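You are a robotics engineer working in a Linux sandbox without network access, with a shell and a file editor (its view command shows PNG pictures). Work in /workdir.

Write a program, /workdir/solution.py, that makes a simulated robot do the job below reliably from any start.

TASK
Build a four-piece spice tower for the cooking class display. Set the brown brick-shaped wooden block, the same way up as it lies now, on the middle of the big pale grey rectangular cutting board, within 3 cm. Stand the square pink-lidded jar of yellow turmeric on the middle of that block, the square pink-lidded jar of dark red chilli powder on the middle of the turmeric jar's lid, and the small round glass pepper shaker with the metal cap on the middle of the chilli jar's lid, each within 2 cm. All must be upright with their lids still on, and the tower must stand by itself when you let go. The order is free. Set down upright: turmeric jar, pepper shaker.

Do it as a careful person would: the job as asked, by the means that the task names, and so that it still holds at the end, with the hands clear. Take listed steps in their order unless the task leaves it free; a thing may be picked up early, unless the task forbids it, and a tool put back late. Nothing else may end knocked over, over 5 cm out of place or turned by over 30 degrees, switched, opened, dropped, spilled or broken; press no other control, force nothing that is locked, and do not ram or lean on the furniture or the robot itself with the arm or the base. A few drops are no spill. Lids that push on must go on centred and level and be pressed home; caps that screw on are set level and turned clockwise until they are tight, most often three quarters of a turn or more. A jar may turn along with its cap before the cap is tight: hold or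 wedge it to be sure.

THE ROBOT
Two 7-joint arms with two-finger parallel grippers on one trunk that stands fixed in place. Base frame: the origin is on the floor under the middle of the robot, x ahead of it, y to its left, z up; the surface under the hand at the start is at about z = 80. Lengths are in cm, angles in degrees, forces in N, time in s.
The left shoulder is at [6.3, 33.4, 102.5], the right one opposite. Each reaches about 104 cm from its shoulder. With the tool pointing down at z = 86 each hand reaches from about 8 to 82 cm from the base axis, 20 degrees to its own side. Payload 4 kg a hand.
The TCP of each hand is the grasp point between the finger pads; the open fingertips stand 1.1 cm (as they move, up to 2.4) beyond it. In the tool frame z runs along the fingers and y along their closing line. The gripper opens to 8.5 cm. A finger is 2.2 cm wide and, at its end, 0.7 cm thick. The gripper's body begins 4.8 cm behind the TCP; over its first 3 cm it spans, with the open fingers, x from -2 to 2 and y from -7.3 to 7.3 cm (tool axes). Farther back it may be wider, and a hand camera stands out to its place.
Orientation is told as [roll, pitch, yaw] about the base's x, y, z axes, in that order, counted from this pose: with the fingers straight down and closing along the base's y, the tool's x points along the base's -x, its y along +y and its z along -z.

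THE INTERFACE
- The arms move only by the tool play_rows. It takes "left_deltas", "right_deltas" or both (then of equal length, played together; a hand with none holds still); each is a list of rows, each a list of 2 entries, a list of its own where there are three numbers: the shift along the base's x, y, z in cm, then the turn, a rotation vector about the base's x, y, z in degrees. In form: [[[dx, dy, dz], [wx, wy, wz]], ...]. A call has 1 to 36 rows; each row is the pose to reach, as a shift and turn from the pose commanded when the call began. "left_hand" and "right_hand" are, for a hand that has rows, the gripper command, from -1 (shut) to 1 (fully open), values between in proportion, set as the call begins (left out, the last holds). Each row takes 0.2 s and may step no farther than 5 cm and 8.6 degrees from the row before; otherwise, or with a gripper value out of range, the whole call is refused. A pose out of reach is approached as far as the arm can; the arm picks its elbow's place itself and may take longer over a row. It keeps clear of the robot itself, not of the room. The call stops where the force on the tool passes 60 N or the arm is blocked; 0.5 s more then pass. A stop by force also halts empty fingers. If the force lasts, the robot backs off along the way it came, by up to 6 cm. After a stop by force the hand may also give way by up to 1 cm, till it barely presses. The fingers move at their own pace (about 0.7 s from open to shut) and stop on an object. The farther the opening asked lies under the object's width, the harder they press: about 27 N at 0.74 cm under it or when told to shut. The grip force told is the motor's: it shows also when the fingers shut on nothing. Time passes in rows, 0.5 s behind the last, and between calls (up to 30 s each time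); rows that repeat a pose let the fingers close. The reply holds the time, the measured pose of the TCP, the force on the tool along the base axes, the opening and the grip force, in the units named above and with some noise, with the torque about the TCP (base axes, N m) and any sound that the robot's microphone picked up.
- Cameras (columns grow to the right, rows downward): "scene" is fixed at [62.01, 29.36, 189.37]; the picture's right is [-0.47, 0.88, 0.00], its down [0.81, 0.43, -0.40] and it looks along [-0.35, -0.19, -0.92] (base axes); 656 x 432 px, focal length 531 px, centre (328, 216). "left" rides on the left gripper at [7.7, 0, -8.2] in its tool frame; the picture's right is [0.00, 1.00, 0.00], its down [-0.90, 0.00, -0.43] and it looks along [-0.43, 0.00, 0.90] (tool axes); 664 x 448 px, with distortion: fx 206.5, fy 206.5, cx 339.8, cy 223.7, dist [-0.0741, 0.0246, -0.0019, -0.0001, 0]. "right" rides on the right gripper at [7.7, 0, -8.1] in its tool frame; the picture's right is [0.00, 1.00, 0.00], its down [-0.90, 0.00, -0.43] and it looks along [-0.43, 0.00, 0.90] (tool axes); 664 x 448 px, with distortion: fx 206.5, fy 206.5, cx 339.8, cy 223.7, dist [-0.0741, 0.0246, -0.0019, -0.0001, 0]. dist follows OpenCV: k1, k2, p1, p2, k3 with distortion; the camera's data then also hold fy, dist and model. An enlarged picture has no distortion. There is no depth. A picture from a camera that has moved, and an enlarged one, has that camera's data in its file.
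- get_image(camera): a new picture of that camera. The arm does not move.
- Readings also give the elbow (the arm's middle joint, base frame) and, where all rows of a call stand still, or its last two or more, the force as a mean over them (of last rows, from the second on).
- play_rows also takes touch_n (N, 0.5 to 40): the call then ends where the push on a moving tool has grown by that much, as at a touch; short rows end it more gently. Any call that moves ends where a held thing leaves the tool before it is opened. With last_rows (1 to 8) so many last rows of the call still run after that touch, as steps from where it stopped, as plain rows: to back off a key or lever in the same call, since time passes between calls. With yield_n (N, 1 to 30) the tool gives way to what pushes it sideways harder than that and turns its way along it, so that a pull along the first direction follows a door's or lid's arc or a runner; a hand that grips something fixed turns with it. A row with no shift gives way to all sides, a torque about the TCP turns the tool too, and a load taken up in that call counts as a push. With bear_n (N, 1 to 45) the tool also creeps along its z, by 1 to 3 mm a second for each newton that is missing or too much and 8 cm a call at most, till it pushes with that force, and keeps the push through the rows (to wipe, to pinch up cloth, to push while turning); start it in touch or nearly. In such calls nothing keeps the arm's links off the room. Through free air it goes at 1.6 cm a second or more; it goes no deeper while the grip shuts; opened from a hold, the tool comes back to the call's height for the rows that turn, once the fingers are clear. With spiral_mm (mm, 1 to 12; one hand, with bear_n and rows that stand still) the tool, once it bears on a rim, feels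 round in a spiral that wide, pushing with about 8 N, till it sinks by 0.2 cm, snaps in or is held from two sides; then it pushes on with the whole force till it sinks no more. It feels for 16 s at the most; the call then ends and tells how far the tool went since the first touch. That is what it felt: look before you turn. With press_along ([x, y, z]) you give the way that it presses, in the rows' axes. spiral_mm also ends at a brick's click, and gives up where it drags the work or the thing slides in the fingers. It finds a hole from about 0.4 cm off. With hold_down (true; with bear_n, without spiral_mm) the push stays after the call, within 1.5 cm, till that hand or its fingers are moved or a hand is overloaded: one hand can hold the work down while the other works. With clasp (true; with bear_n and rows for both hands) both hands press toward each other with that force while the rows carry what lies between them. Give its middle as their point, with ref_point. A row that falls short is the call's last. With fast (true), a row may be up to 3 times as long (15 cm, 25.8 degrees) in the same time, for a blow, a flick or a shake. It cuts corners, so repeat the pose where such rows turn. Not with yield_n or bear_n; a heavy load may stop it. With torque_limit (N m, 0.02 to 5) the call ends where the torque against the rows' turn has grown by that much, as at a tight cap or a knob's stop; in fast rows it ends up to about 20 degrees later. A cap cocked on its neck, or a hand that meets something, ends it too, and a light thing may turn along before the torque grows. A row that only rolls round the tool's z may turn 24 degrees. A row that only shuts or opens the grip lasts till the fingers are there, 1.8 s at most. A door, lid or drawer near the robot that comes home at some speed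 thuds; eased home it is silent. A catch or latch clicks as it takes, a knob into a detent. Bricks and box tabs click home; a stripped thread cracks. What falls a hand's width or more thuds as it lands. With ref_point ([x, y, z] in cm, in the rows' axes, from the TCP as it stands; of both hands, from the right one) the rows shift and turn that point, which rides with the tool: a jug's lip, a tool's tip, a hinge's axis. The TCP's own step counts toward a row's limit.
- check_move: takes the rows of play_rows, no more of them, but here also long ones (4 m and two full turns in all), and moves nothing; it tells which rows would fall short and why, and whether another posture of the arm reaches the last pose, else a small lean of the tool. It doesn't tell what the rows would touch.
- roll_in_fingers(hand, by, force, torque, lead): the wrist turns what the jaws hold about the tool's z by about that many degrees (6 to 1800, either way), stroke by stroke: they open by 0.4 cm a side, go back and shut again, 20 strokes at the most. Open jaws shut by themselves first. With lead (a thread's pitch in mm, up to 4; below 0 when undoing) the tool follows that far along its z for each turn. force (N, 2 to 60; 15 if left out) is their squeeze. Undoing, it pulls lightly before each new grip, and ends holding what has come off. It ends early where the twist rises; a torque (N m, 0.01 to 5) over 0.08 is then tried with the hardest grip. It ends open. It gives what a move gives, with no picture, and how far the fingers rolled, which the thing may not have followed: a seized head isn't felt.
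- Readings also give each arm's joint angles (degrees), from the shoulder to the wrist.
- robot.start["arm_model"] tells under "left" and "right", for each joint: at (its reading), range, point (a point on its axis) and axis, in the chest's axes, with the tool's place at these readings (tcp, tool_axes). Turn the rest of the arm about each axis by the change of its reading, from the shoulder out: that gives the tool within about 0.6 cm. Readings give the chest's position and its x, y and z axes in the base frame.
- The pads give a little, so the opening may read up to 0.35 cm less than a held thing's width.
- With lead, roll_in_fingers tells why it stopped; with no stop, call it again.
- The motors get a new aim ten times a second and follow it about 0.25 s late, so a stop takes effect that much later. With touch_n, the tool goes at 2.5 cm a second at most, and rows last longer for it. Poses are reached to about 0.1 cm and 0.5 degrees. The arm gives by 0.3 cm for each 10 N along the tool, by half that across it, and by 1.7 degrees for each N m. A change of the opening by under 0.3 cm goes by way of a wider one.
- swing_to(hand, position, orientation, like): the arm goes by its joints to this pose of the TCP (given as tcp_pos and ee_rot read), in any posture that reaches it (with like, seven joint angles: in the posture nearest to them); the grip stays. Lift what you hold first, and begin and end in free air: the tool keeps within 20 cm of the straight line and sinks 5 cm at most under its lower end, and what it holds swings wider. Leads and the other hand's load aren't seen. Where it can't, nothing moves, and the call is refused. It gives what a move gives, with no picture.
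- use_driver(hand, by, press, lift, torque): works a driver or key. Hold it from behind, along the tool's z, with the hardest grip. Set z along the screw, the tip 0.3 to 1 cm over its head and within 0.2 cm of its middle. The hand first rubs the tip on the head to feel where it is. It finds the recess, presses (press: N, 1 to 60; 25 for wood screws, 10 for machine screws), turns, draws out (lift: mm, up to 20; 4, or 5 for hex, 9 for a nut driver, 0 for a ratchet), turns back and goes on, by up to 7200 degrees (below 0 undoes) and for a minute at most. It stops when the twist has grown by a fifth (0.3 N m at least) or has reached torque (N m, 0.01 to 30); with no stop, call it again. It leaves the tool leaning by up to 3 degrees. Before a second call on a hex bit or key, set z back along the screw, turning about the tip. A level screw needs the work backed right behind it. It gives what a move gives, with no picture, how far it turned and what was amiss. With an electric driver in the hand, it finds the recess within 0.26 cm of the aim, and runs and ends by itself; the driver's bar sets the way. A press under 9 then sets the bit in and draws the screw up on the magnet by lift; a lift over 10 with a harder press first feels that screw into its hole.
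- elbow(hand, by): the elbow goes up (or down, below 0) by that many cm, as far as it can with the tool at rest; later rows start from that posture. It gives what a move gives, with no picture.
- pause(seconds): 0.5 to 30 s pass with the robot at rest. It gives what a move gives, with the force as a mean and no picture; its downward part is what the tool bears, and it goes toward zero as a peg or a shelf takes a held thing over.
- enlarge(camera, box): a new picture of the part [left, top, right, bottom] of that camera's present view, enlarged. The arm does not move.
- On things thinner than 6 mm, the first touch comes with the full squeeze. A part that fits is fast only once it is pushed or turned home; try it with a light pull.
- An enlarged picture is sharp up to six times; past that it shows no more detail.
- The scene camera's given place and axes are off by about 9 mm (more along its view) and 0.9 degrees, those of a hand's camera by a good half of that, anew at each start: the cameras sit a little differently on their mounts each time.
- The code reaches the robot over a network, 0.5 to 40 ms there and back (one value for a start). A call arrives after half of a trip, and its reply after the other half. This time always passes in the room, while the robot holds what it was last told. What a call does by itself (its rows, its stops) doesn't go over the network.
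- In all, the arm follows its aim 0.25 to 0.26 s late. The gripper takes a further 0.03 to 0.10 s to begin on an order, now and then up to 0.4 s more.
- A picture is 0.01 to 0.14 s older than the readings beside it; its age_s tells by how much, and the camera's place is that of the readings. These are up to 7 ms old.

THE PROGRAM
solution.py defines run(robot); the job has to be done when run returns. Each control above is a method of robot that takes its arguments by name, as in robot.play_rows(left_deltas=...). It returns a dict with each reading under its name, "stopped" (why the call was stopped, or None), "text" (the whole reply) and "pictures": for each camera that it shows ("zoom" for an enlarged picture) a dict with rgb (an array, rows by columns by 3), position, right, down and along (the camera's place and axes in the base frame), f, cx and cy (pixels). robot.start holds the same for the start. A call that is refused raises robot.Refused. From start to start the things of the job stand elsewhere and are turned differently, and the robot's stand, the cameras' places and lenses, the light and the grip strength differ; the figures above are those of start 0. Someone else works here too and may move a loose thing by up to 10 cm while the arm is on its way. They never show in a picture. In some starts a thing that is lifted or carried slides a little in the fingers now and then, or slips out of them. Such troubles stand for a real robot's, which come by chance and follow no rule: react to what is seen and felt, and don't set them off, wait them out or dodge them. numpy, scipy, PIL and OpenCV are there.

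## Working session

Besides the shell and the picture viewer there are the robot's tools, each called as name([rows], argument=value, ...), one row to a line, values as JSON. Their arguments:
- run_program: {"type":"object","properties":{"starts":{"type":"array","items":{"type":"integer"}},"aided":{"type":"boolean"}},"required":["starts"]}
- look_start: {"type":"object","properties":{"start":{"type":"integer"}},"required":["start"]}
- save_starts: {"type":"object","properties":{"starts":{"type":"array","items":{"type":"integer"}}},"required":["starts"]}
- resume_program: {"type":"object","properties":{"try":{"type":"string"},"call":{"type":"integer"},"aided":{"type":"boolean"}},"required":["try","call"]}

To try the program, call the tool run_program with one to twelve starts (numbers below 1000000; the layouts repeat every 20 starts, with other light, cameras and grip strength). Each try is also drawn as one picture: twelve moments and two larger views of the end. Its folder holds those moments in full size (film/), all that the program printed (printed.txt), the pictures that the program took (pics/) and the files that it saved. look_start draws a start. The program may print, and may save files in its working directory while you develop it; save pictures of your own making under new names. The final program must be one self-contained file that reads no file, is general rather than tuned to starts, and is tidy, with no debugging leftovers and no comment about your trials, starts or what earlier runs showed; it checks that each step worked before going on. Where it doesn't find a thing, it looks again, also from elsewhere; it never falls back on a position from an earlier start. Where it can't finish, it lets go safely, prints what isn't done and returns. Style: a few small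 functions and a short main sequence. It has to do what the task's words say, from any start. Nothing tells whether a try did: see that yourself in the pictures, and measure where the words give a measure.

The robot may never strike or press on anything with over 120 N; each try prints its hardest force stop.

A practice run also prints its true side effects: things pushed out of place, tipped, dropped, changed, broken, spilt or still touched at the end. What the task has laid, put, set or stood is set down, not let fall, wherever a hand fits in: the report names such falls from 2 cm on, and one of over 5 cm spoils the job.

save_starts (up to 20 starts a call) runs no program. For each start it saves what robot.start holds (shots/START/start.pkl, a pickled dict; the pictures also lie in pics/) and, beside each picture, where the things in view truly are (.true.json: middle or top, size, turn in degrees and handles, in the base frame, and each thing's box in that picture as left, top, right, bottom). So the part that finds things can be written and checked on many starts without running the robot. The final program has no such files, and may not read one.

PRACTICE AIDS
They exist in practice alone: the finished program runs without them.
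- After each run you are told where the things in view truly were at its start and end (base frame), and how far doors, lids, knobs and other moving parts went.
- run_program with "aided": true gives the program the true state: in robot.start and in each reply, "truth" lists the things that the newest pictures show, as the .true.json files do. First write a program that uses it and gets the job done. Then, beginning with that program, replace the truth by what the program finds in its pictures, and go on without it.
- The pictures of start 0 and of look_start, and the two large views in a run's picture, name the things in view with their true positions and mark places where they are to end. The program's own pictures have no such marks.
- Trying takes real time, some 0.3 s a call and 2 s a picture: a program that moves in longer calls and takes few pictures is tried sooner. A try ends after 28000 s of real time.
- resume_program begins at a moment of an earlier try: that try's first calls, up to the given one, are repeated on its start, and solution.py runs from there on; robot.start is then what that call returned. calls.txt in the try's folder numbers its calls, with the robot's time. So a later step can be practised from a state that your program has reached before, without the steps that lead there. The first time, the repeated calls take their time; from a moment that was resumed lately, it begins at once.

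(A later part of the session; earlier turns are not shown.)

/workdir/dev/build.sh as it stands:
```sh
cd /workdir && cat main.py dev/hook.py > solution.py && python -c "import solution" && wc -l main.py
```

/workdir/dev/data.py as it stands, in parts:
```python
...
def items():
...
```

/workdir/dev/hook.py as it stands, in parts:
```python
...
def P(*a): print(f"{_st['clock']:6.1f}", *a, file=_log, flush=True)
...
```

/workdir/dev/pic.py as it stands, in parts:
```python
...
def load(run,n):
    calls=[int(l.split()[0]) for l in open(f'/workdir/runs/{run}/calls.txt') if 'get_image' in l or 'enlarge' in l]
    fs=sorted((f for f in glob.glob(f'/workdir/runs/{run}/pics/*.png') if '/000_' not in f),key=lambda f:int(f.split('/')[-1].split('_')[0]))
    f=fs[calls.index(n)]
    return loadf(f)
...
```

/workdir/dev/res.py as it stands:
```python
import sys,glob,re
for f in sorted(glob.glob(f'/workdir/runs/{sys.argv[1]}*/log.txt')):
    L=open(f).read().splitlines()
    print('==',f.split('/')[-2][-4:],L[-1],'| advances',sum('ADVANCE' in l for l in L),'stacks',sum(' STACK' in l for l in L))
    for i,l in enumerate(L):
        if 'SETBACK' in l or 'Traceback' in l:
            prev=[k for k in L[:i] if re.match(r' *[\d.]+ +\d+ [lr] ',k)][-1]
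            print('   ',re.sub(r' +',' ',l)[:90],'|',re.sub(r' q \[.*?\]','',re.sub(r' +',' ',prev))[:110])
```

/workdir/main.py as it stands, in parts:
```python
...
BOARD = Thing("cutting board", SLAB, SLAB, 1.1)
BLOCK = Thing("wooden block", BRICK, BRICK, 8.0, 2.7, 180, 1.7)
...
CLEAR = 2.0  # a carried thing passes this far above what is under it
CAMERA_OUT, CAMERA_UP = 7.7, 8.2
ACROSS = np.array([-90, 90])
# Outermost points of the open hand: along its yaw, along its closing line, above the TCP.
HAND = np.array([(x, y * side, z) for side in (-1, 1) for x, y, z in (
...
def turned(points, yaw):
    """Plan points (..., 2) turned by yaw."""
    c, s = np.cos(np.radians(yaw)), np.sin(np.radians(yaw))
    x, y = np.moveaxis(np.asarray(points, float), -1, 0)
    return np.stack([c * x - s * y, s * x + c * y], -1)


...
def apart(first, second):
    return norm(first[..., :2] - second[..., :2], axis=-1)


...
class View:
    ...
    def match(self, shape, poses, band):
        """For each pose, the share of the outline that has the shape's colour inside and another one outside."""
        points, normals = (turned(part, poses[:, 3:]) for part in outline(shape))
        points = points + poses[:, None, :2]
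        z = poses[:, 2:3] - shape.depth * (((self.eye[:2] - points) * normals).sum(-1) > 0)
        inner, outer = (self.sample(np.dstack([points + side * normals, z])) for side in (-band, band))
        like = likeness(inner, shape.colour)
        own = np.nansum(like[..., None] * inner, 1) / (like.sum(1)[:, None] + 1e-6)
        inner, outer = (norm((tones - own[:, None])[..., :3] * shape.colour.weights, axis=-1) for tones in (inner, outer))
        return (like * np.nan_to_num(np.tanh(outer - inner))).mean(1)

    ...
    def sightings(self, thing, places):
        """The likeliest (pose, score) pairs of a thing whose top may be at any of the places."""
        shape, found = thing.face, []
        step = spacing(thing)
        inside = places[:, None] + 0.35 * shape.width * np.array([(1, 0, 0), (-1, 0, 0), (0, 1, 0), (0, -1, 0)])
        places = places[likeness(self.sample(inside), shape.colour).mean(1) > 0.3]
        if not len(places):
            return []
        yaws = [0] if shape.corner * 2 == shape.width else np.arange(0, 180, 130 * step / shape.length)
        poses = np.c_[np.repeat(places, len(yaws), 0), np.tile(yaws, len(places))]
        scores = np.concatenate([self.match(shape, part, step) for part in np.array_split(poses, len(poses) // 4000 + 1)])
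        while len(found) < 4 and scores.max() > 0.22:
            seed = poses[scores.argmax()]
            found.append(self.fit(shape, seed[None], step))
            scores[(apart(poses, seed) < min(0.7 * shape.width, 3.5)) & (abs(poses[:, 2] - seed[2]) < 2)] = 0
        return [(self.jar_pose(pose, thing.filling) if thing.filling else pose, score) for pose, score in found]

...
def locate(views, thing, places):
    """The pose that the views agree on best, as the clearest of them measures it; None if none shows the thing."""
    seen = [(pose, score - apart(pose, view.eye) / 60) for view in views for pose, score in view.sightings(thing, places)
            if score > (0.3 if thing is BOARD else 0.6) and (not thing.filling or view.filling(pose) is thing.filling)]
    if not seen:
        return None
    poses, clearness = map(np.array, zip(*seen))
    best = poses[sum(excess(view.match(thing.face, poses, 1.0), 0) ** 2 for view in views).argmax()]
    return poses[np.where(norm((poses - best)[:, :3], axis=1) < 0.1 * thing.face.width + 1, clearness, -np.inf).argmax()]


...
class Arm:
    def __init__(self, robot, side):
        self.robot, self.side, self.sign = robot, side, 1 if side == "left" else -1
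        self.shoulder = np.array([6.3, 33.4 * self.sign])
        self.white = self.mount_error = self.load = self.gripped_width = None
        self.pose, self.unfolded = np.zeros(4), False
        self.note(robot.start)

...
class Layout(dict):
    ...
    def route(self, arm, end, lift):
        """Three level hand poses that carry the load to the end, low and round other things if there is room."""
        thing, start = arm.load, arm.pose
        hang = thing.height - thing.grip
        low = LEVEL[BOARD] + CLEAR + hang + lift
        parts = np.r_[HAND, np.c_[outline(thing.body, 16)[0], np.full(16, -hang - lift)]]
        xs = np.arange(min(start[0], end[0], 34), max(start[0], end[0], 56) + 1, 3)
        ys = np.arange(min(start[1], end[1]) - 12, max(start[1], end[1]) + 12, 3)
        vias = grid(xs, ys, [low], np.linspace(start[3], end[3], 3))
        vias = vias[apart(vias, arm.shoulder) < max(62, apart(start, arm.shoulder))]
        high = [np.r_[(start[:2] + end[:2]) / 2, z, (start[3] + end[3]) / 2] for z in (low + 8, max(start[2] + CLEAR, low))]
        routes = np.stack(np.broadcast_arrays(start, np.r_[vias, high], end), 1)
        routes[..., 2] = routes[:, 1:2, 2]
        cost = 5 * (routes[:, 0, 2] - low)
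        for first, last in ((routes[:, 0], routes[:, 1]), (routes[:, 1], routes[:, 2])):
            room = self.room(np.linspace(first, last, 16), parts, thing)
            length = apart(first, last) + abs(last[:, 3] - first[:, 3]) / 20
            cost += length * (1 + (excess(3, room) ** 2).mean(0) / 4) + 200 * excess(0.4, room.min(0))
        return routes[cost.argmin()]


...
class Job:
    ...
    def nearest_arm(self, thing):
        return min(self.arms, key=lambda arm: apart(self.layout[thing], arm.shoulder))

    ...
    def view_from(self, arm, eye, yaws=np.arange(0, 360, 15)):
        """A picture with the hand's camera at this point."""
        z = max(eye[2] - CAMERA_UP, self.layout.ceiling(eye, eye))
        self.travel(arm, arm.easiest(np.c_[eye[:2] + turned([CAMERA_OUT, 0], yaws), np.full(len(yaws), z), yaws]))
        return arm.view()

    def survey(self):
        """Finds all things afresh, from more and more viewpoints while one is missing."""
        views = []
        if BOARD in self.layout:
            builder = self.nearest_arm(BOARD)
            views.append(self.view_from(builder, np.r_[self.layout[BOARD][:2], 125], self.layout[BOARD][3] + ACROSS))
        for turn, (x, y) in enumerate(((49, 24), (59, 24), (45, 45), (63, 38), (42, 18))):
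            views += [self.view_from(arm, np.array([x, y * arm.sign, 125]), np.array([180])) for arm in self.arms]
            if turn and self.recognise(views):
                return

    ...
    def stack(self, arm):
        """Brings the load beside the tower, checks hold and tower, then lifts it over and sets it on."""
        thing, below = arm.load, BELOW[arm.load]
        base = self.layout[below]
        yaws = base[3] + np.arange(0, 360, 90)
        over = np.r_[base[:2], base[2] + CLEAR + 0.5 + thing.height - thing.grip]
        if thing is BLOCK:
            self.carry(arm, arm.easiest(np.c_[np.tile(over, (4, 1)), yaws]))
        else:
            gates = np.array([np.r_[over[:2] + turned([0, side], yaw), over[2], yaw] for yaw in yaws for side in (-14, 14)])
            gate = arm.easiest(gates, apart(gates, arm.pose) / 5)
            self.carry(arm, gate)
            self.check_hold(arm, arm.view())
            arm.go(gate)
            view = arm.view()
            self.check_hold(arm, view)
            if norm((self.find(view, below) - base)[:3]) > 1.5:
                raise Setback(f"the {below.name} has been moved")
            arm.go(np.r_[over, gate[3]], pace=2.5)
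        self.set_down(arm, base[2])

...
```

```bash
cd /workdir && cp main.py dev/main_v2.py && python - <<'E'
s=open('main.py').read()
def rep(a,b):
    global s
    assert s.count(a)==1,a
    s=s.replace(a,b)
rep('ACROSS = np.array([-90, 90])\n','')
rep('''            builder = self.nearest_arm(BOARD)
            views.append(self.view_from(builder, np.r_[self.layout[BOARD][:2], 125], self.layout[BOARD][3] + ACROSS))
''','''            board = self.layout[BOARD]
            views.append(self.view_from(self.nearest_arm(BOARD), np.r_[board[:2], 125], board[3] + np.array([-90, 90])))
''')
rep('''        inner, outer = (norm((tones - own[:, None])[..., :3] * shape.colour.weights, axis=-1) for tones in (inner, outer))
''','''        inner, outer = (norm((side - own[:, None])[..., :3] * shape.colour.weights, axis=-1) for side in (inner, outer))
''')
rep('''        scores = np.concatenate([self.match(shape, part, step) for part in np.array_split(poses, len(poses) // 4000 + 1)])
''','''        scores = np.concatenate([self.match(shape, poses[k:k + 4000], step) for k in range(0, len(poses), 4000)])
''')
rep('''    seen = [(pose, score - apart(pose, view.eye) / 60) for view in views for pose, score in view.sightings(thing, places)
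''','''    seen = [(pose, score - apart(pose, view.eye) / 60)
            for view in views for pose, score in view.sightings(thing, places)
''')
rep('''    return poses[np.where(norm((poses - best)[:, :3], axis=1) < 0.1 * thing.face.width + 1, clearness, -np.inf).argmax()]
''','''    same = norm((poses - best)[:, :3], axis=1) < 0.1 * thing.face.width + 1
    return poses[same][clearness[same].argmax()]
''')
rep('''        high = [np.r_[(start[:2] + end[:2]) / 2, z, (start[3] + end[3]) / 2] for z in (low + 8, max(start[2] + CLEAR, low))]
''','''        half = (start + end) / 2
        high = [np.r_[half[:2], z, half[3]] for z in (low + 8, max(start[2] + CLEAR, low))]
''')
rep('''            gates = np.array([np.r_[over[:2] + turned([0, side], yaw), over[2], yaw] for yaw in yaws for side in (-14, 14)])
''','''            gates = np.array([np.r_[over[:2] + turned([0, side], yaw), over[2], yaw]
                              for yaw in yaws for side in (-14, 14)])
''')
rep('''        self.white = self.mount_error = self.load = self.gripped_width = None
''','''        self.white = self.mount_error = self.load = self.gripped_width = self.lean = self.width = None
''')
open('main.py','w').write(s)
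E
awk 'length > 120 {print FILENAME": "FNR": "length}' main.py; sh dev/build.sh; grep -l -i "refused" runs/*/printed.txt | head
```

```text
588 main.py
```

run_program(starts=[400,401,402,403,404,405,406,407,408,409], aided=true)

```text
start 400: the program ran to its end; ended at 311 s after 152 calls; force stops 0; side effects: none; picture: runs/017_start400/film.png
truly, at the start (base frame, cm): wooden display block middle [35.4, -6.8, 84.0], turned 90.0 degrees; board top [39.9, 41.9, 81.1], turned 98.0 degrees; turmeric jar middle [35.0, -22.0, 84.1], turned 90.0 degrees; chilli powder jar middle [60.0, -6.5, 83.5], turned 110.0 degrees; turmeric jar lid middle [35.0, -22.0, 87.6], turned 90.0 degrees; pepper shaker middle [50.0, -26.0, 82.6], turned 90.0 degrees; chilli powder jar lid middle [60.0, -6.5, 86.4], turned 110.0 degrees; shaker lid middle [50.0, -26.0, 84.9], turned 90.0 degrees
truly, at the end (base frame, cm): wooden display block middle [40.4, 42.0, 85.1], turned 98.0 degrees; board top [39.9, 41.9, 81.1], turned 98.0 degrees; turmeric jar middle [40.4, 42.0, 93.2], turned 98.0 degrees; chilli powder jar middle [40.4, 41.9, 101.2], turned -171.0 degrees; turmeric jar lid middle [40.4, 42.0, 96.7], turned 98.0 degrees; pepper shaker middle [40.3, 41.8, 107.7], turned 128.0 degrees; chilli powder jar lid middle [40.4, 41.9, 104.1], turned -171.0 degrees; shaker lid middle [40.3, 41.8, 110.0], turned 128.0 degrees; plastic board middle [39.9, 41.9, 80.5], turned 98.0 degrees
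The tower stands.

start 401: the program ran to its end; ended at 300 s after 151 calls; force stops 0; side effects: none; picture: runs/017_start401/film.png
truly, at the start (base frame, cm): wooden display block middle [24.8, -21.2, 84.0], turned 90.0 degrees; board top [38.5, 28.2, 81.1], turned -115.0 degrees; turmeric jar middle [35.0, -22.0, 84.1], turned 90.0 degrees; chilli powder jar middle [60.0, -6.5, 83.5], turned 110.0 degrees; turmeric jar lid middle [35.0, -22.0, 87.6], turned 90.0 degrees; pepper shaker middle [50.0, -26.0, 82.6], turned 90.0 degrees; chilli powder jar lid middle [60.0, -6.5, 86.4], turned 110.0 degrees; shaker lid middle [50.0, -26.0, 84.9], turned 90.0 degrees; bamboo tray stand middle [79.8, 0.6, 92.3], turned 130.0 degrees; plastic board middle [38.5, 28.2, 80.5], turned -115.0 degrees
truly, at the end (base frame, cm): wooden display block middle [38.4, 29.0, 85.1], turned 155.0 degrees; board top [38.5, 28.2, 81.1], turned -115.0 degrees; turmeric jar middle [38.4, 28.8, 93.2], turned 65.0 degrees; chilli powder jar middle [38.5, 28.6, 101.2], turned 156.0 degrees; turmeric jar lid middle [38.4, 28.8, 96.7], turned 65.0 degrees; pepper shaker middle [38.5, 28.7, 107.7], turned 96.0 degrees; chilli powder jar lid middle [38.5, 28.6, 104.1], turned 156.0 degrees; shaker lid middle [38.5, 28.7, 110.0], turned 96.0 degrees
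The tower stands.

start 402: the program ran to its end; ended at 318 s after 154 calls; force stops 0; side effects: none; picture: runs/017_start402/film.png
truly, at the start (base frame, cm): wooden display block middle [27.1, -6.7, 84.0], turned 90.0 degrees; board top [37.7, 40.8, 81.1], turned 98.0 degrees; turmeric jar middle [40.0, -27.0, 84.1], turned 90.0 degrees; chilli powder jar middle [65.0, -11.5, 83.5], turned 110.0 degrees; turmeric jar lid middle [40.0, -27.0, 87.6], turned 90.0 degrees; pepper shaker middle [55.0, -31.0, 82.6], turned 90.0 degrees; chilli powder jar lid middle [65.0, -11.5, 86.4], turned 110.0 degrees; shaker lid middle [55.0, -31.0, 84.9], turned 90.0 degrees; plastic board middle [37.7, 40.8, 80.5], turned 98.0 degrees
truly, at the end (base frame, cm): wooden display block middle [37.6, 40.4, 85.1], turned 98.0 degrees; board top [37.7, 40.8, 81.1], turned 98.0 degrees; turmeric jar middle [37.3, 40.1, 93.2], turned 97.0 degrees; chilli powder jar middle [37.2, 40.0, 101.2], turned -172.0 degrees; turmeric jar lid middle [37.3, 40.1, 96.7], turned 97.0 degrees; pepper shaker middle [36.8, 39.9, 107.7], turned 128.0 degrees; chilli powder jar lid middle [37.2, 40.0, 104.1], turned -172.0 degrees; shaker lid middle [36.8, 39.9, 110.0], turned 128.0 degrees; plastic board middle [37.7, 40.8, 80.5], turned 98.0 degrees
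The tower stands.

start 403: the program ran to its end; ended at 301 s after 152 calls; force stops 0; side effects: none; picture: runs/017_start403/film.png
truly, at the start (base frame, cm): wooden display block middle [28.2, -13.1, 84.0], turned 90.0 degrees; board top [38.9, 21.8, 81.1], turned -175.0 degrees; turmeric jar middle [40.0, -27.0, 84.1], turned 90.0 degrees; chilli powder jar middle [65.0, -11.5, 83.5], turned 110.0 degrees; turmeric jar lid middle [40.0, -27.0, 87.6], turned 90.0 degrees; pepper shaker middle [55.0, -31.0, 82.6], turned 90.0 degrees; chilli powder jar lid middle [65.0, -11.5, 86.4], turned 110.0 degrees; plastic board middle [38.9, 21.8, 80.5], turned -175.0 degrees; shaker lid middle [55.0, -31.0, 84.9], turned 90.0 degrees
truly, at the end (base frame, cm): wooden display block middle [39.4, 22.9, 85.1], turned 95.0 degrees; board top [38.9, 21.8, 81.1], turned -175.0 degrees; turmeric jar middle [39.4, 23.0, 93.2], turned 95.0 degrees; chilli powder jar middle [39.3, 23.1, 101.2], turned -175.0 degrees; turmeric jar lid middle [39.4, 23.0, 96.7], turned 95.0 degrees; pepper shaker middle [39.0, 22.9, 107.7], turned 125.0 degrees; chilli powder jar lid middle [39.3, 23.1, 104.1], turned -175.0 degrees; shaker lid middle [39.0, 22.9, 110.0], turned 125.0 degrees
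The tower stands.

start 404: the program ran to its end; ended at 466 s after 225 calls; force stops 0; side effects: none; picture: runs/017_start404/film.png
truly, at the start (base frame, cm): wooden display block middle [49.2, -15.2, 84.0], turned 90.0 degrees; board top [33.4, 52.8, 81.1], turned 112.0 degrees; turmeric jar middle [35.0, -22.0, 84.1], turned 90.0 degrees; chilli powder jar middle [60.0, -6.5, 83.5], turned 110.0 degrees; turmeric jar lid middle [35.0, -22.0, 87.6], turned 90.0 degrees; pepper shaker middle [50.0, -26.0, 82.6], turned 90.0 degrees; chilli powder jar lid middle [60.0, -6.5, 86.4], turned 110.0 degrees; shaker lid middle [50.0, -26.0, 84.9], turned 90.0 degrees; bamboo tray stand middle [79.8, 0.6, 92.3], turned 130.0 degrees
truly, at the end (base frame, cm): wooden display block middle [33.5, 53.0, 85.1], turned -158.0 degrees; board top [33.4, 52.8, 81.1], turned 112.0 degrees; turmeric jar middle [33.6, 53.0, 93.2], turned 110.0 degrees; chilli powder jar middle [33.7, 53.1, 101.2], turned -159.0 degrees; turmeric jar lid middle [33.6, 53.0, 96.7], turned 110.0 degrees; pepper shaker middle [33.6, 53.1, 107.7], turned 149.0 degrees; chilli powder jar lid middle [33.7, 53.1, 104.1], turned -159.0 degrees; shaker lid middle [33.6, 53.1, 110.0], turned 149.0 degrees; plastic board middle [33.4, 52.8, 80.5], turned 112.0 degrees
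Setback: the left hand was held up or lost its load.
Setback: the left hand was held up or lost its load.
The tower stands.

start 405: the program ran to its end; ended at 640 s after 336 calls; force stops 0; side effects: none; picture: runs/017_start405/film.png
truly, at the start (base frame, cm): wooden display block middle [58.0, -3.0, 84.0], turned 90.0 degrees; board top [49.6, 33.7, 81.1], turned 150.0 degrees; turmeric jar middle [45.0, -22.0, 84.1], turned 90.0 degrees; chilli powder jar middle [70.0, -6.5, 83.5], turned 110.0 degrees; turmeric jar lid middle [45.0, -22.0, 87.6], turned 90.0 degrees; pepper shaker middle [60.0, -26.0, 82.6], turned 90.0 degrees; chilli powder jar lid middle [70.0, -6.5, 86.4], turned 110.0 degrees; shaker lid middle [60.0, -26.0, 84.9], turned 90.0 degrees
truly, at the end (base frame, cm): wooden display block middle [49.9, 34.3, 85.1], turned 151.0 degrees; board top [49.6, 33.7, 81.1], turned 150.0 degrees; turmeric jar middle [49.8, 34.3, 93.2], turned 61.0 degrees; chilli powder jar middle [49.8, 34.3, 101.2], turned 152.0 degrees; turmeric jar lid middle [49.8, 34.3, 96.7], turned 61.0 degrees; pepper shaker middle [49.7, 34.2, 107.7], turned 88.0 degrees; chilli powder jar lid middle [49.8, 34.3, 104.1], turned 152.0 degrees; shaker lid middle [49.7, 34.2, 110.0], turned 88.0 degrees; plastic board middle [49.6, 33.7, 80.5], turned 150.0 degrees
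Setback: the left hand was held up or lost its load.
Setback: the left hand was held up or lost its load.
Setback: the left hand was held up or lost its load.
Setback: the turmeric jar has slid in the fingers.
Setback: the chilli jar has slid in the fingers.
Setback: the pepper shaker has slid in the fingers.
The tower stands.

start 406: the program ran to its end; ended at 309 s after 152 calls; force stops 0; side effects: none; picture: runs/017_start406/film.png
truly, at the start (base frame, cm): wooden display block middle [31.6, -19.2, 84.0], turned 90.0 degrees; board top [36.0, 37.1, 81.1], turned -82.0 degrees; turmeric jar middle [40.0, -17.0, 84.1], turned 90.0 degrees; chilli powder jar middle [65.0, -1.5, 83.5], turned 110.0 degrees; turmeric jar lid middle [40.0, -17.0, 87.6], turned 90.0 degrees; pepper shaker middle [55.0, -21.0, 82.6], turned 90.0 degrees; chilli powder jar lid middle [65.0, -1.5, 86.4], turned 110.0 degrees; shaker lid middle [55.0, -21.0, 84.9], turned 90.0 degrees; plastic board middle [36.0, 37.1, 80.5], turned -82.0 degrees; bamboo tray stand middle [84.8, 5.6, 92.3], turned 130.0 degrees
truly, at the end (base frame, cm): wooden display block middle [36.5, 37.7, 85.1], turned 98.0 degrees; board top [36.0, 37.1, 81.1], turned -82.0 degrees; turmeric jar middle [36.5, 37.7, 93.2], turned 97.0 degrees; chilli powder jar middle [36.5, 37.5, 101.2], turned -171.0 degrees; turmeric jar lid middle [36.5, 37.7, 96.7], turned 97.0 degrees; pepper shaker middle [36.7, 37.6, 107.7], turned 129.0 degrees; chilli powder jar lid middle [36.5, 37.5, 104.1], turned -171.0 degrees; shaker lid middle [36.7, 37.6, 110.0], turned 129.0 degrees; plastic board middle [36.0, 37.1, 80.5], turned -82.0 degrees
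The tower stands.

start 407: the program ran to its end; ended at 359 s after 179 calls; force stops 0; side effects: none; picture: runs/017_start407/film.png
truly, at the start (base frame, cm): wooden display block middle [24.1, -7.0, 84.0], turned 90.0 degrees; board top [38.2, 46.1, 81.1], turned -81.0 degrees; turmeric jar middle [35.0, -22.0, 84.1], turned 90.0 degrees; chilli powder jar middle [60.0, -6.5, 83.5], turned 110.0 degrees; turmeric jar lid middle [35.0, -22.0, 87.6], turned 90.0 degrees; pepper shaker middle [50.0, -26.0, 82.6], turned 90.0 degrees; chilli powder jar lid middle [60.0, -6.5, 86.4], turned 110.0 degrees; shaker lid middle [50.0, -26.0, 84.9], turned 90.0 degrees; bamboo tray stand middle [79.8, 0.6, 92.3], turned 130.0 degrees; plastic board middle [38.2, 46.1, 80.5], turned -81.0 degrees
truly, at the end (base frame, cm): wooden display block middle [38.5, 46.4, 85.1], turned 99.0 degrees; board top [38.2, 46.1, 81.1], turned -81.0 degrees; turmeric jar middle [38.6, 46.4, 93.2], turned 98.0 degrees; chilli powder jar middle [38.6, 46.6, 101.2], turned -172.0 degrees; turmeric jar lid middle [38.6, 46.4, 96.7], turned 98.0 degrees; pepper shaker middle [38.6, 46.5, 107.7], turned 135.0 degrees; chilli powder jar lid middle [38.6, 46.6, 104.1], turned -172.0 degrees; shaker lid middle [38.6, 46.5, 110.0], turned 135.0 degrees; plastic board middle [38.2, 46.1, 80.5], turned -81.0 degrees
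Setback: the chilli jar has slid in the fingers.
The tower stands.

start 408: the program ran to its end; ended at 284 s after 153 calls; force stops 0; side effects: none; picture: runs/017_start408/film.png
truly, at the start (base frame, cm): wooden display block middle [50.2, -6.8, 84.0], turned 90.0 degrees; board top [49.7, 22.8, 81.1], turned 153.0 degrees; turmeric jar middle [45.0, -27.0, 84.1], turned 90.0 degrees; chilli powder jar middle [70.0, -11.5, 83.5], turned 110.0 degrees; turmeric jar lid middle [45.0, -27.0, 87.6], turned 90.0 degrees; pepper shaker middle [60.0, -31.0, 82.6], turned 90.0 degrees; chilli powder jar lid middle [70.0, -11.5, 86.4], turned 110.0 degrees; shaker lid middle [60.0, -31.0, 84.9], turned 90.0 degrees; plastic board middle [49.7, 22.8, 80.5], turned 153.0 degrees; bamboo tray stand middle [89.8, -4.4, 92.3], turned 130.0 degrees
truly, at the end (base frame, cm): wooden display block middle [50.0, 23.0, 85.1], turned 153.0 degrees; board top [49.7, 22.8, 81.1], turned 153.0 degrees; turmeric jar middle [50.0, 23.2, 93.2], turned 63.0 degrees; chilli powder jar middle [50.3, 23.2, 101.2], turned 153.0 degrees; turmeric jar lid middle [50.0, 23.2, 96.7], turned 63.0 degrees; pepper shaker middle [50.0, 23.4, 107.7], turned 92.0 degrees; chilli powder jar lid middle [50.3, 23.2, 104.1], turned 153.0 degrees; shaker lid middle [50.0, 23.4, 110.0], turned 92.0 degrees
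The tower stands.

start 409: the program ran to its end; ended at 460 s after 236 calls; force stops 0; side effects: none; picture: runs/017_start409/film.png
truly, at the start (base frame, cm): wooden display block middle [31.1, -21.2, 84.0], turned 90.0 degrees; board top [34.2, 37.4, 81.1], turned 93.0 degrees; turmeric jar middle [40.0, -22.0, 84.1], turned 90.0 degrees; chilli powder jar middle [65.0, -6.5, 83.5], turned 110.0 degrees; turmeric jar lid middle [40.0, -22.0, 87.6], turned 90.0 degrees; pepper shaker middle [55.0, -26.0, 82.6], turned 90.0 degrees; chilli powder jar lid middle [65.0, -6.5, 86.4], turned 110.0 degrees; shaker lid middle [55.0, -26.0, 84.9], turned 90.0 degrees
truly, at the end (base frame, cm): wooden display block middle [34.5, 37.2, 85.1], turned 93.0 degrees; board top [34.2, 37.4, 81.1], turned 93.0 degrees; turmeric jar middle [34.5, 37.2, 93.2], turned 93.0 degrees; chilli powder jar middle [34.3, 37.3, 101.2], turned -177.0 degrees; turmeric jar lid middle [34.5, 37.2, 96.7], turned 93.0 degrees; pepper shaker middle [34.0, 37.1, 107.7], turned 132.0 degrees; chilli powder jar lid middle [34.3, 37.3, 104.1], turned -177.0 degrees; shaker lid middle [34.0, 37.1, 110.0], turned 132.0 degrees; plastic board middle [34.2, 37.4, 80.5], turned 93.0 degrees
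Setback: the wooden block has slid in the fingers.
Setback: the right hand was held up or lost its load.
Setback: the left hand was held up or lost its load.
The tower stands.
```

```bash
cd /workdir && python dev/res.py 017; cat runs/017_start405/printed.txt | head -30
```

```text
== t400  311.1 END cpu 29.2 | advances 7 stacks 4
== t401  299.9 END cpu 23.5 | advances 7 stacks 4
== t402  318.3 END cpu 26.5 | advances 7 stacks 4
== t403  300.7 END cpu 28.3 | advances 7 stacks 4
== t404  466.4 END cpu 48.0 | advances 10 stacks 6
     90.2 SETBACK stack the left hand was held up or lost its load |  90.2 42 l [39.44 26.93 88.39] [ 0. 0. 161.7] F [ 0.3 0.7 -0.1] w 7.15 {'touch_n': 2} stopped in row 1 (left h
     148.6 SETBACK stack the left hand was held up or lost its load |  148.6 72 l [44.36 3.16 88.57] [ -0.4 0.3 163.7] F [-0.1 0.1 0.2] w 7.32 {'touch_n': 2} stopped in row 1 (left
== t405  640.0 END cpu 110.7 | advances 14 stacks 8
     92.2 SETBACK stack the left hand was held up or lost its load |  92.2 42 l [49.36 29.46 88.56] [ -0.1 0. 141.9] F [-0.7 -0.1 -3.9] w 6.99 {'touch_n': 2} stopped in row 4 (lef
     242.8 SETBACK stack the left hand was held up or lost its load |  242.8 112 l [44.4 9.93 88.1 ] [ 0.1 0.3 167.5] F [ 0.5 -0.1 0.8] w 7.39 {'touch_n': 2} stopped in row 3 (left
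     291.9 SETBACK stack the left hand was held up or lost its load |  291.9 140 l [43.09 21.87 88.15] [ 0. 0.2 151.2] F [ 0.7 -0.3 0.1] w 7.39 {'touch_n': 2} stopped in row 2 (lef
     349.8 SETBACK check_hold the turmeric jar has slid in the fingers |  349.8 168 l [45.46 -0.2 88.26] [ -0.1 0.2 149.1] F [-0.2 0.3 -3.5] w 6.79 {} 
     425.2 SETBACK check_hold the chilli jar has slid in the fingers |  425.2 215 r [69.94 -6.55 87.03] [ 0.1 0.1 -71.5] F [-0.8 -0.5 2.8] w 6.8 {} 
     542.3 SETBACK check_hold the pepper shaker has slid in the fingers |  542.3 279 r [ 60.03 -26.18 85.96] [ 0.1 -0.1 -120. ] F [-0.5 0.2 -0.9] w 4.65 {} 
== t406  309.1 END cpu 27.3 | advances 7 stacks 4
== t407  359.4 END cpu 41.8 | advances 8 stacks 4
     185.8 SETBACK check_hold the chilli jar has slid in the fingers |  185.8 85 r [60.14 -6.43 87.14] [ 0.3 -0.3 -70.8] F [ 0.7 -0.1 0.9] w 6.74 {} 
== t408  284.1 END cpu 27.3 | advances 7 stacks 4
== t409  459.8 END cpu 68.3 | advances 10 stacks 6
     80.4 SETBACK check_hold the wooden block has slid in the fingers |  80.4 39 l [ 31.21 -21.34 88.72] [ 0. 0. 89.9] F [-0.8 -1.5 4. ] w 6.99 {} 
     309.7 SETBACK put_aside the right hand was held up or lost its load |  309.7 151 r [ 52.57 -19.69 86.07] [ -0.1 0.2 179.8] F [ 0.2 0.8 -0.3] w 4.45 {'touch_n': 2} stopped in row 2 
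     389.4 SETBACK stack the left hand was held up or lost its load |  389.4 196 l [42.37 5.85 85.99] [ 0. -0.1 160.5] F [-0.5 0.4 -0.3] w 4.42 {'touch_n': 2} stopped in row 2 (lef
Setback: the left hand was held up or lost its load.
Setback: the left hand was held up or lost its load.
Setback: the left hand was held up or lost its load.
Setback: the turmeric jar has slid in the fingers.
Setback: the chilli jar has slid in the fingers.
Setback: the pepper shaker has slid in the fingers.
The tower stands.
```

run_program(starts=[410,411,412,413,414,415,416,417,418,419], aided=true)

```text
start 410: the program ran to its end; ended at 273 s after 138 calls; force stops 0; side effects: none; picture: runs/018_start410/film.png
truly, at the start (base frame, cm): wooden display block middle [51.3, 5.9, 84.0], turned 90.0 degrees; board top [44.2, 33.5, 81.1], turned 12.0 degrees; turmeric jar middle [40.0, -17.0, 84.1], turned 90.0 degrees; chilli powder jar middle [65.0, -1.5, 83.5], turned 110.0 degrees; turmeric jar lid middle [40.0, -17.0, 87.6], turned 90.0 degrees; pepper shaker middle [55.0, -21.0, 82.6], turned 90.0 degrees; chilli powder jar lid middle [65.0, -1.5, 86.4], turned 110.0 degrees; shaker lid middle [55.0, -21.0, 84.9], turned 90.0 degrees; plastic board middle [44.2, 33.5, 80.5], turned 12.0 degrees
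truly, at the end (base frame, cm): wooden display block middle [44.7, 32.1, 85.1], turned 103.0 degrees; board top [44.2, 33.5, 81.1], turned 12.0 degrees; turmeric jar middle [44.5, 32.0, 93.2], turned -168.0 degrees; chilli powder jar middle [44.5, 31.6, 101.2], turned -166.0 degrees; turmeric jar lid middle [44.5, 32.0, 96.7], turned -168.0 degrees; pepper shaker middle [44.5, 31.4, 107.7], turned 134.0 degrees; chilli powder jar lid middle [44.5, 31.6, 104.1], turned -166.0 degrees; shaker lid middle [44.5, 31.4, 110.0], turned 134.0 degrees; plastic board middle [44.2, 33.5, 80.5], turned 12.0 degrees
The tower stands.

start 411: the program ran to its end; ended at 290 s after 152 calls; force stops 0; side effects: none; picture: runs/018_start411/film.png
truly, at the start (base frame, cm): wooden display block middle [29.1, -16.5, 84.0], turned 90.0 degrees; board top [43.2, 27.4, 81.1], turned -28.0 degrees; turmeric jar middle [40.0, -22.0, 84.1], turned 90.0 degrees; chilli powder jar middle [65.0, -6.5, 83.5], turned 110.0 degrees; turmeric jar lid middle [40.0, -22.0, 87.6], turned 90.0 degrees; pepper shaker middle [55.0, -26.0, 82.6], turned 90.0 degrees; chilli powder jar lid middle [65.0, -6.5, 86.4], turned 110.0 degrees; shaker lid middle [55.0, -26.0, 84.9], turned 90.0 degrees; bamboo tray stand middle [84.8, 0.6, 92.3], turned 130.0 degrees; plastic board middle [43.2, 27.4, 80.5], turned -28.0 degrees
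truly, at the end (base frame, cm): wooden display block middle [43.6, 26.8, 85.1], turned 152.0 degrees; board top [43.2, 27.4, 81.1], turned -28.0 degrees; turmeric jar middle [43.5, 26.7, 93.2], turned 62.0 degrees; chilli powder jar middle [43.3, 26.8, 101.2], turned 152.0 degrees; turmeric jar lid middle [43.5, 26.7, 96.7], turned 62.0 degrees; pepper shaker middle [43.2, 26.7, 107.7], turned 92.0 degrees; chilli powder jar lid middle [43.3, 26.8, 104.1], turned 152.0 degrees; shaker lid middle [43.2, 26.7, 110.0], turned 92.0 degrees
The tower stands.

start 412: the program ran to its end; ended at 277 s after 140 calls; force stops 0; side effects: none; picture: runs/018_start412/film.png
truly, at the start (base frame, cm): wooden display block middle [26.6, 4.6, 84.0], turned 90.0 degrees; board top [39.7, 35.4, 81.1], turned -118.0 degrees; turmeric jar middle [35.0, -17.0, 84.1], turned 90.0 degrees; chilli powder jar middle [60.0, -1.5, 83.5], turned 110.0 degrees; turmeric jar lid middle [35.0, -17.0, 87.6], turned 90.0 degrees; pepper shaker middle [50.0, -21.0, 82.6], turned 90.0 degrees; chilli powder jar lid middle [60.0, -1.5, 86.4], turned 110.0 degrees; shaker lid middle [50.0, -21.0, 84.9], turned 90.0 degrees; plastic board middle [39.7, 35.4, 80.5], turned -118.0 degrees; bamboo tray stand middle [79.8, 5.6, 92.3], turned 130.0 degrees
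truly, at the end (base frame, cm): wooden display block middle [39.2, 35.6, 85.1], turned 153.0 degrees; board top [39.7, 35.4, 81.1], turned -118.0 degrees; turmeric jar middle [39.3, 35.5, 93.2], turned 151.0 degrees; chilli powder jar middle [39.3, 35.5, 101.2], turned 152.0 degrees; turmeric jar lid middle [39.3, 35.5, 96.7], turned 151.0 degrees; pepper shaker middle [39.2, 35.4, 107.7], turned 93.0 degrees; chilli powder jar lid middle [39.3, 35.5, 104.1], turned 152.0 degrees; shaker lid middle [39.2, 35.4, 110.0], turned 93.0 degrees; plastic board middle [39.7, 35.4, 80.5], turned -118.0 degrees
The tower stands.

start 413: the program ran to its end; ended at 307 s after 152 calls; force stops 0; side effects: none; picture: runs/018_start413/film.png
truly, at the start (base frame, cm): wooden display block middle [34.0, 6.4, 84.0], turned 90.0 degrees; board top [44.7, 39.9, 81.1], turned 88.0 degrees; turmeric jar middle [40.0, -22.0, 84.1], turned 90.0 degrees; chilli powder jar middle [65.0, -6.5, 83.5], turned 110.0 degrees; turmeric jar lid middle [40.0, -22.0, 87.6], turned 90.0 degrees; pepper shaker middle [55.0, -26.0, 82.6], turned 90.0 degrees; chilli powder jar lid middle [65.0, -6.5, 86.4], turned 110.0 degrees; shaker lid middle [55.0, -26.0, 84.9], turned 90.0 degrees; plastic board middle [44.7, 39.9, 80.5], turned 88.0 degrees
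truly, at the end (base frame, cm): wooden display block middle [45.0, 40.1, 85.1], turned 178.0 degrees; board top [44.7, 39.9, 81.1], turned 88.0 degrees; turmeric jar middle [45.2, 40.3, 93.2], turned 87.0 degrees; chilli powder jar middle [45.3, 40.3, 101.2], turned 178.0 degrees; turmeric jar lid middle [45.2, 40.3, 96.7], turned 87.0 degrees; pepper shaker middle [45.4, 40.2, 107.7], turned 118.0 degrees; chilli powder jar lid middle [45.3, 40.3, 104.1], turned 178.0 degrees; shaker lid middle [45.4, 40.2, 110.0], turned 118.0 degrees; plastic board middle [44.7, 39.9, 80.5], turned 88.0 degrees
The tower stands.

start 414: the program ran to its end; ended at 407 s after 212 calls; force stops 0; side effects: none; picture: runs/018_start414/film.png
truly, at the start (base frame, cm): wooden display block middle [48.3, -6.6, 84.0], turned 90.0 degrees; board top [47.7, 34.1, 81.1], turned 95.0 degrees; turmeric jar middle [40.0, -22.0, 84.1], turned 90.0 degrees; chilli powder jar middle [65.0, -6.5, 83.5], turned 110.0 degrees; turmeric jar lid middle [40.0, -22.0, 87.6], turned 90.0 degrees; pepper shaker middle [55.0, -26.0, 82.6], turned 90.0 degrees; chilli powder jar lid middle [65.0, -6.5, 86.4], turned 110.0 degrees; shaker lid middle [55.0, -26.0, 84.9], turned 90.0 degrees; plastic board middle [47.7, 34.1, 80.5], turned 95.0 degrees
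truly, at the end (base frame, cm): wooden display block middle [47.4, 34.3, 85.1], turned 95.0 degrees; board top [47.7, 34.1, 81.1], turned 95.0 degrees; turmeric jar middle [47.3, 34.5, 93.2], turned 95.0 degrees; chilli powder jar middle [47.2, 34.6, 101.2], turned -174.0 degrees; pepper shaker middle [47.1, 34.7, 107.7], turned 160.0 degrees; chilli powder jar lid middle [47.2, 34.6, 104.1], turned -174.0 degrees; shaker lid middle [47.1, 34.7, 110.0], turned 160.0 degrees; plastic board middle [47.7, 34.1, 80.5], turned 95.0 degrees
Setback: the chilli jar has slid in the fingers.
Setback: the left hand was held up or lost its load.
The tower stands.

start 415: the program ran to its end; ended at 400 s after 205 calls; force stops 0; side effects: none; picture: runs/018_start415/film.png
truly, at the start (base frame, cm): wooden display block middle [28.8, -9.3, 84.0], turned 90.0 degrees; board top [55.8, 35.4, 81.1], turned 15.0 degrees; turmeric jar middle [40.0, -22.0, 84.1], turned 90.0 degrees; chilli powder jar middle [65.0, -6.5, 83.5], turned 110.0 degrees; turmeric jar lid middle [40.0, -22.0, 87.6], turned 90.0 degrees; pepper shaker middle [55.0, -26.0, 82.6], turned 90.0 degrees; chilli powder jar lid middle [65.0, -6.5, 86.4], turned 110.0 degrees; shaker lid middle [55.0, -26.0, 84.9], turned 90.0 degrees; plastic board middle [55.8, 35.4, 80.5], turned 15.0 degrees
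truly, at the end (base frame, cm): wooden display block middle [56.1, 35.6, 85.1], turned 104.0 degrees; board top [55.8, 35.4, 81.1], turned 15.0 degrees; turmeric jar middle [56.2, 35.7, 93.2], turned 104.0 degrees; chilli powder jar middle [56.3, 35.7, 101.2], turned -166.0 degrees; turmeric jar lid middle [56.2, 35.7, 96.7], turned 104.0 degrees; pepper shaker middle [56.3, 35.7, 107.7], turned 138.0 degrees; chilli powder jar lid middle [56.3, 35.7, 104.1], turned -166.0 degrees; shaker lid middle [56.3, 35.7, 110.0], turned 138.0 degrees
Setback: the left hand was held up or lost its load.
Setback: the wooden block has slid in the fingers.
The tower stands.

start 416: the program ran to its end; ended at 295 s after 152 calls; force stops 0; side effects: none; picture: runs/018_start416/film.png
truly, at the start (base frame, cm): wooden display block middle [26.6, -13.8, 84.0], turned 90.0 degrees; board top [47.9, 29.7, 81.1], turned 84.0 degrees; turmeric jar middle [40.0, -22.0, 84.1], turned 90.0 degrees; chilli powder jar middle [65.0, -6.5, 83.5], turned 110.0 degrees; turmeric jar lid middle [40.0, -22.0, 87.6], turned 90.0 degrees; pepper shaker middle [55.0, -26.0, 82.6], turned 90.0 degrees; chilli powder jar lid middle [65.0, -6.5, 86.4], turned 110.0 degrees; shaker lid middle [55.0, -26.0, 84.9], turned 90.0 degrees; plastic board middle [47.9, 29.7, 80.5], turned 84.0 degrees
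truly, at the end (base frame, cm): wooden display block middle [47.0, 29.7, 85.1], turned 174.0 degrees; board top [47.9, 29.7, 81.1], turned 84.0 degrees; turmeric jar middle [46.4, 29.5, 93.2], turned 85.0 degrees; chilli powder jar middle [46.5, 29.4, 101.2], turned 175.0 degrees; turmeric jar lid middle [46.4, 29.5, 96.7], turned 85.0 degrees; pepper shaker middle [46.5, 29.3, 107.7], turned 122.0 degrees; chilli powder jar lid middle [46.5, 29.4, 104.1], turned 175.0 degrees; shaker lid middle [46.5, 29.3, 110.0], turned 122.0 degrees
The tower stands.

start 417: the program ran to its end; ended at 298 s after 153 calls; force stops 0; side effects: none; picture: runs/018_start417/film.png
truly, at the start (base frame, cm): wooden display block middle [41.5, -9.1, 84.0], turned 90.0 degrees; board top [45.4, 24.7, 81.1], turned 61.0 degrees; turmeric jar middle [40.0, -27.0, 84.1], turned 90.0 degrees; chilli powder jar middle [65.0, -11.5, 83.5], turned 110.0 degrees; turmeric jar lid middle [40.0, -27.0, 87.6], turned 90.0 degrees; pepper shaker middle [55.0, -31.0, 82.6], turned 90.0 degrees; chilli powder jar lid middle [65.0, -11.5, 86.4], turned 110.0 degrees; shaker lid middle [55.0, -31.0, 84.9], turned 90.0 degrees; bamboo tray stand middle [84.8, -4.4, 92.3], turned 130.0 degrees; plastic board middle [45.4, 24.7, 80.5], turned 61.0 degrees
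truly, at the end (base frame, cm): wooden display block middle [45.8, 25.4, 85.1], turned 151.0 degrees; board top [45.4, 24.7, 81.1], turned 61.0 degrees; turmeric jar middle [45.7, 25.4, 93.2], turned 150.0 degrees; chilli powder jar middle [45.7, 25.5, 101.2], turned 150.0 degrees; turmeric jar lid middle [45.7, 25.4, 96.7], turned 150.0 degrees; pepper shaker middle [45.6, 25.7, 107.7], turned 105.0 degrees; chilli powder jar lid middle [45.7, 25.5, 104.1], turned 150.0 degrees; shaker lid middle [45.6, 25.7, 110.0], turned 105.0 degrees
The tower stands.

start 418: the program ran to its end; ended at 288 s after 153 calls; force stops 0; side effects: none; picture: runs/018_start418/film.png
truly, at the start (base frame, cm): wooden display block middle [47.8, -6.0, 84.0], turned 90.0 degrees; board top [49.9, 31.9, 81.1], turned 75.0 degrees; turmeric jar middle [40.0, -22.0, 84.1], turned 90.0 degrees; chilli powder jar middle [65.0, -6.5, 83.5], turned 110.0 degrees; turmeric jar lid middle [40.0, -22.0, 87.6], turned 90.0 degrees; pepper shaker middle [55.0, -26.0, 82.6], turned 90.0 degrees; chilli powder jar lid middle [65.0, -6.5, 86.4], turned 110.0 degrees; shaker lid middle [55.0, -26.0, 84.9], turned 90.0 degrees; plastic board middle [49.9, 31.9, 80.5], turned 75.0 degrees; bamboo tray stand middle [84.8, 0.6, 92.3], turned 130.0 degrees
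truly, at the end (base frame, cm): wooden display block middle [50.1, 32.2, 85.1], turned 165.0 degrees; board top [49.9, 31.9, 81.1], turned 75.0 degrees; turmeric jar middle [50.0, 32.2, 93.2], turned 74.0 degrees; chilli powder jar middle [50.1, 32.3, 101.2], turned 164.0 degrees; turmeric jar lid middle [50.0, 32.2, 96.7], turned 74.0 degrees; pepper shaker middle [50.2, 32.4, 107.7], turned 109.0 degrees; chilli powder jar lid middle [50.1, 32.3, 104.1], turned 164.0 degrees; shaker lid middle [50.2, 32.4, 110.0], turned 109.0 degrees
The tower stands.

start 419: the program ran to its end; ended at 309 s after 152 calls; force stops 0; side effects: none; picture: runs/018_start419/film.png
truly, at the start (base frame, cm): wooden display block middle [47.8, 5.9, 84.0], turned 90.0 degrees; board top [41.7, 46.1, 81.1], turned -106.0 degrees; turmeric jar middle [40.0, -22.0, 84.1], turned 90.0 degrees; chilli powder jar middle [65.0, -6.5, 83.5], turned 110.0 degrees; turmeric jar lid middle [40.0, -22.0, 87.6], turned 90.0 degrees; pepper shaker middle [55.0, -26.0, 82.6], turned 90.0 degrees; chilli powder jar lid middle [65.0, -6.5, 86.4], turned 110.0 degrees; shaker lid middle [55.0, -26.0, 84.9], turned 90.0 degrees; plastic board middle [41.7, 46.1, 80.5], turned -106.0 degrees
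truly, at the end (base frame, cm): wooden display block middle [41.7, 46.1, 85.1], turned 164.0 degrees; board top [41.7, 46.1, 81.1], turned -106.0 degrees; turmeric jar middle [41.8, 46.1, 93.2], turned 73.0 degrees; chilli powder jar middle [42.0, 46.3, 101.2], turned 162.0 degrees; turmeric jar lid middle [41.8, 46.1, 96.7], turned 73.0 degrees; pepper shaker middle [41.9, 46.3, 107.7], turned 102.0 degrees; chilli powder jar lid middle [42.0, 46.3, 104.1], turned 162.0 degrees; shaker lid middle [41.9, 46.3, 110.0], turned 102.0 degrees; plastic board middle [41.7, 46.1, 80.5], turned -106.0 degrees
The tower stands.
```

View /workdir/runs/017_start405/film.png

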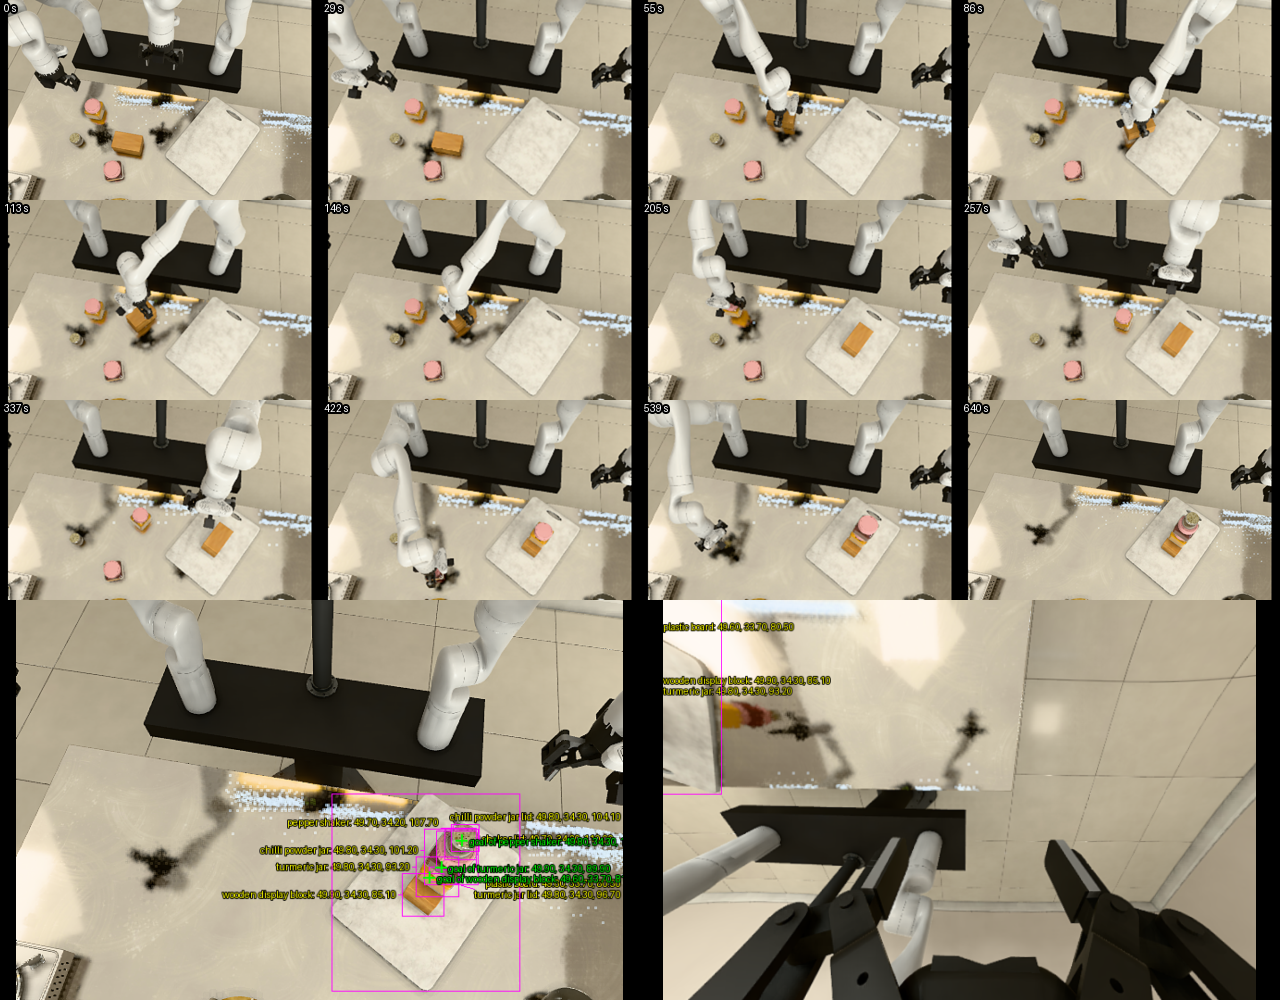

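```bash
cd /workdir && python dev/res.py 018; python - <<'E'
import pickle,glob,numpy as np
# things that moved before any hand had held them
n=0
for d in sorted(glob.glob('runs/01[5-8]_*')):
    try: P=pickle.load(open(d+'/pics.pkl','rb'))
    except Exception as e: continue
    n+=1
    last={};held=set()
    M={'wooden block':'wooden display block','turmeric jar':'turmeric jar','chilli jar':'chilli powder jar','pepper shaker':'pepper shaker'}
    for p in P:
        if p['load']: held.add(M[p['load']])
        for k,t in p['truth'].items():
            if 'lid' in k or 'centre' not in t: continue
            c=np.array(t['centre'])
            if k in last and k not in held and np.linalg.norm(c-last[k])>0.5: print(d,p['n'],k,last[k],c)
            last[k]=c
print(n)
E
```

```text
== t410  273.2 END cpu 32.5 | advances 6 stacks 4
== t411  289.5 END cpu 27.3 | advances 7 stacks 4
== t412  277.2 END cpu 29.7 | advances 6 stacks 4
== t413  306.9 END cpu 33.9 | advances 7 stacks 4
== t414  407.4 END cpu 65.3 | advances 9 stacks 5
     175.6 SETBACK check_hold the chilli jar has slid in the fingers |  175.6 85 r [65.09 -6.48 86.93] [ -0.3 0.3 -71.3] F [-0.5 -0.6 -1.7] w 6.8 {} 
     331.9 SETBACK stack the left hand was held up or lost its load |  331.9 168 l [47.74 12.64 86.02] [ 0.1 0.1 175.7] F [-0.4 -0.8 -0.5] w 4.37 {'touch_n': 2} stopped in row 4 (l
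== t415  399.6 END cpu 54.1 | advances 9 stacks 6
     63.2 SETBACK stack the left hand was held up or lost its load |  63.2 24 l [40.01 9.14 88.57] [ 0. 0. 95.9] F [ 0.8 -0.2 -0.4] w 7.15 {'touch_n': 2} stopped in row 6 (left ha
     105.9 SETBACK check_hold the wooden block has slid in the fingers |  105.9 49 l [40.28 8.98 88.44] [ 0. -0.2 96.3] F [-0.9 0.2 -5.2] w 7.0 {} 
== t416  294.9 END cpu 35.0 | advances 7 stacks 4
== t417  298.2 END cpu 28.8 | advances 7 stacks 4
== t418  288.3 END cpu 29.9 | advances 7 stacks 4
== t419  309.2 END cpu 28.5 | advances 7 stacks 4
runs/018_start414 109 table spoon [108.9   2.8  88.4] [110.    2.5  88.5]
runs/018_start414 113 table spoon [110.    2.5  88.5] [108.9   2.8  88.4]
44
```

```bash
cd /workdir && cat > dev/hook_moved.py <<'E'

# development only: falsify the remembered place of each thing once, as if it had been moved
_rng = None; _done = set()
_pick = Job.pick
def _pick_moved(self, arm, thing):
    global _rng
    if _rng is None: _rng = np.random.default_rng(int(abs(self.robot.start['left_wrist_force'][0]) * 1000 + self.layout[BOARD][0] * 1000))
    for t in (thing, BOARD):
        key = (t.name, arm.side if t is not BOARD else '')
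        if key not in _done and (t is not BOARD or (thing is BLOCK and arm is self.nearest_arm(BOARD) and _rng.random() < 0.6)):
            _done.add(key)
            d = turned([_rng.uniform(5, 10) if t is not BOARD else _rng.uniform(3, 8), 0], _rng.uniform(0, 360))
            self.layout[t] = self.layout[t] + np.r_[d, 0, 0]
            P('FAKE MOVE', t.name, d)
    return _pick(self, arm, thing)
Job.pick = _pick_moved
E
cat main.py dev/hook.py dev/hook_moved.py > solution.py && python -c "import solution"
```

```text
(no output)
```

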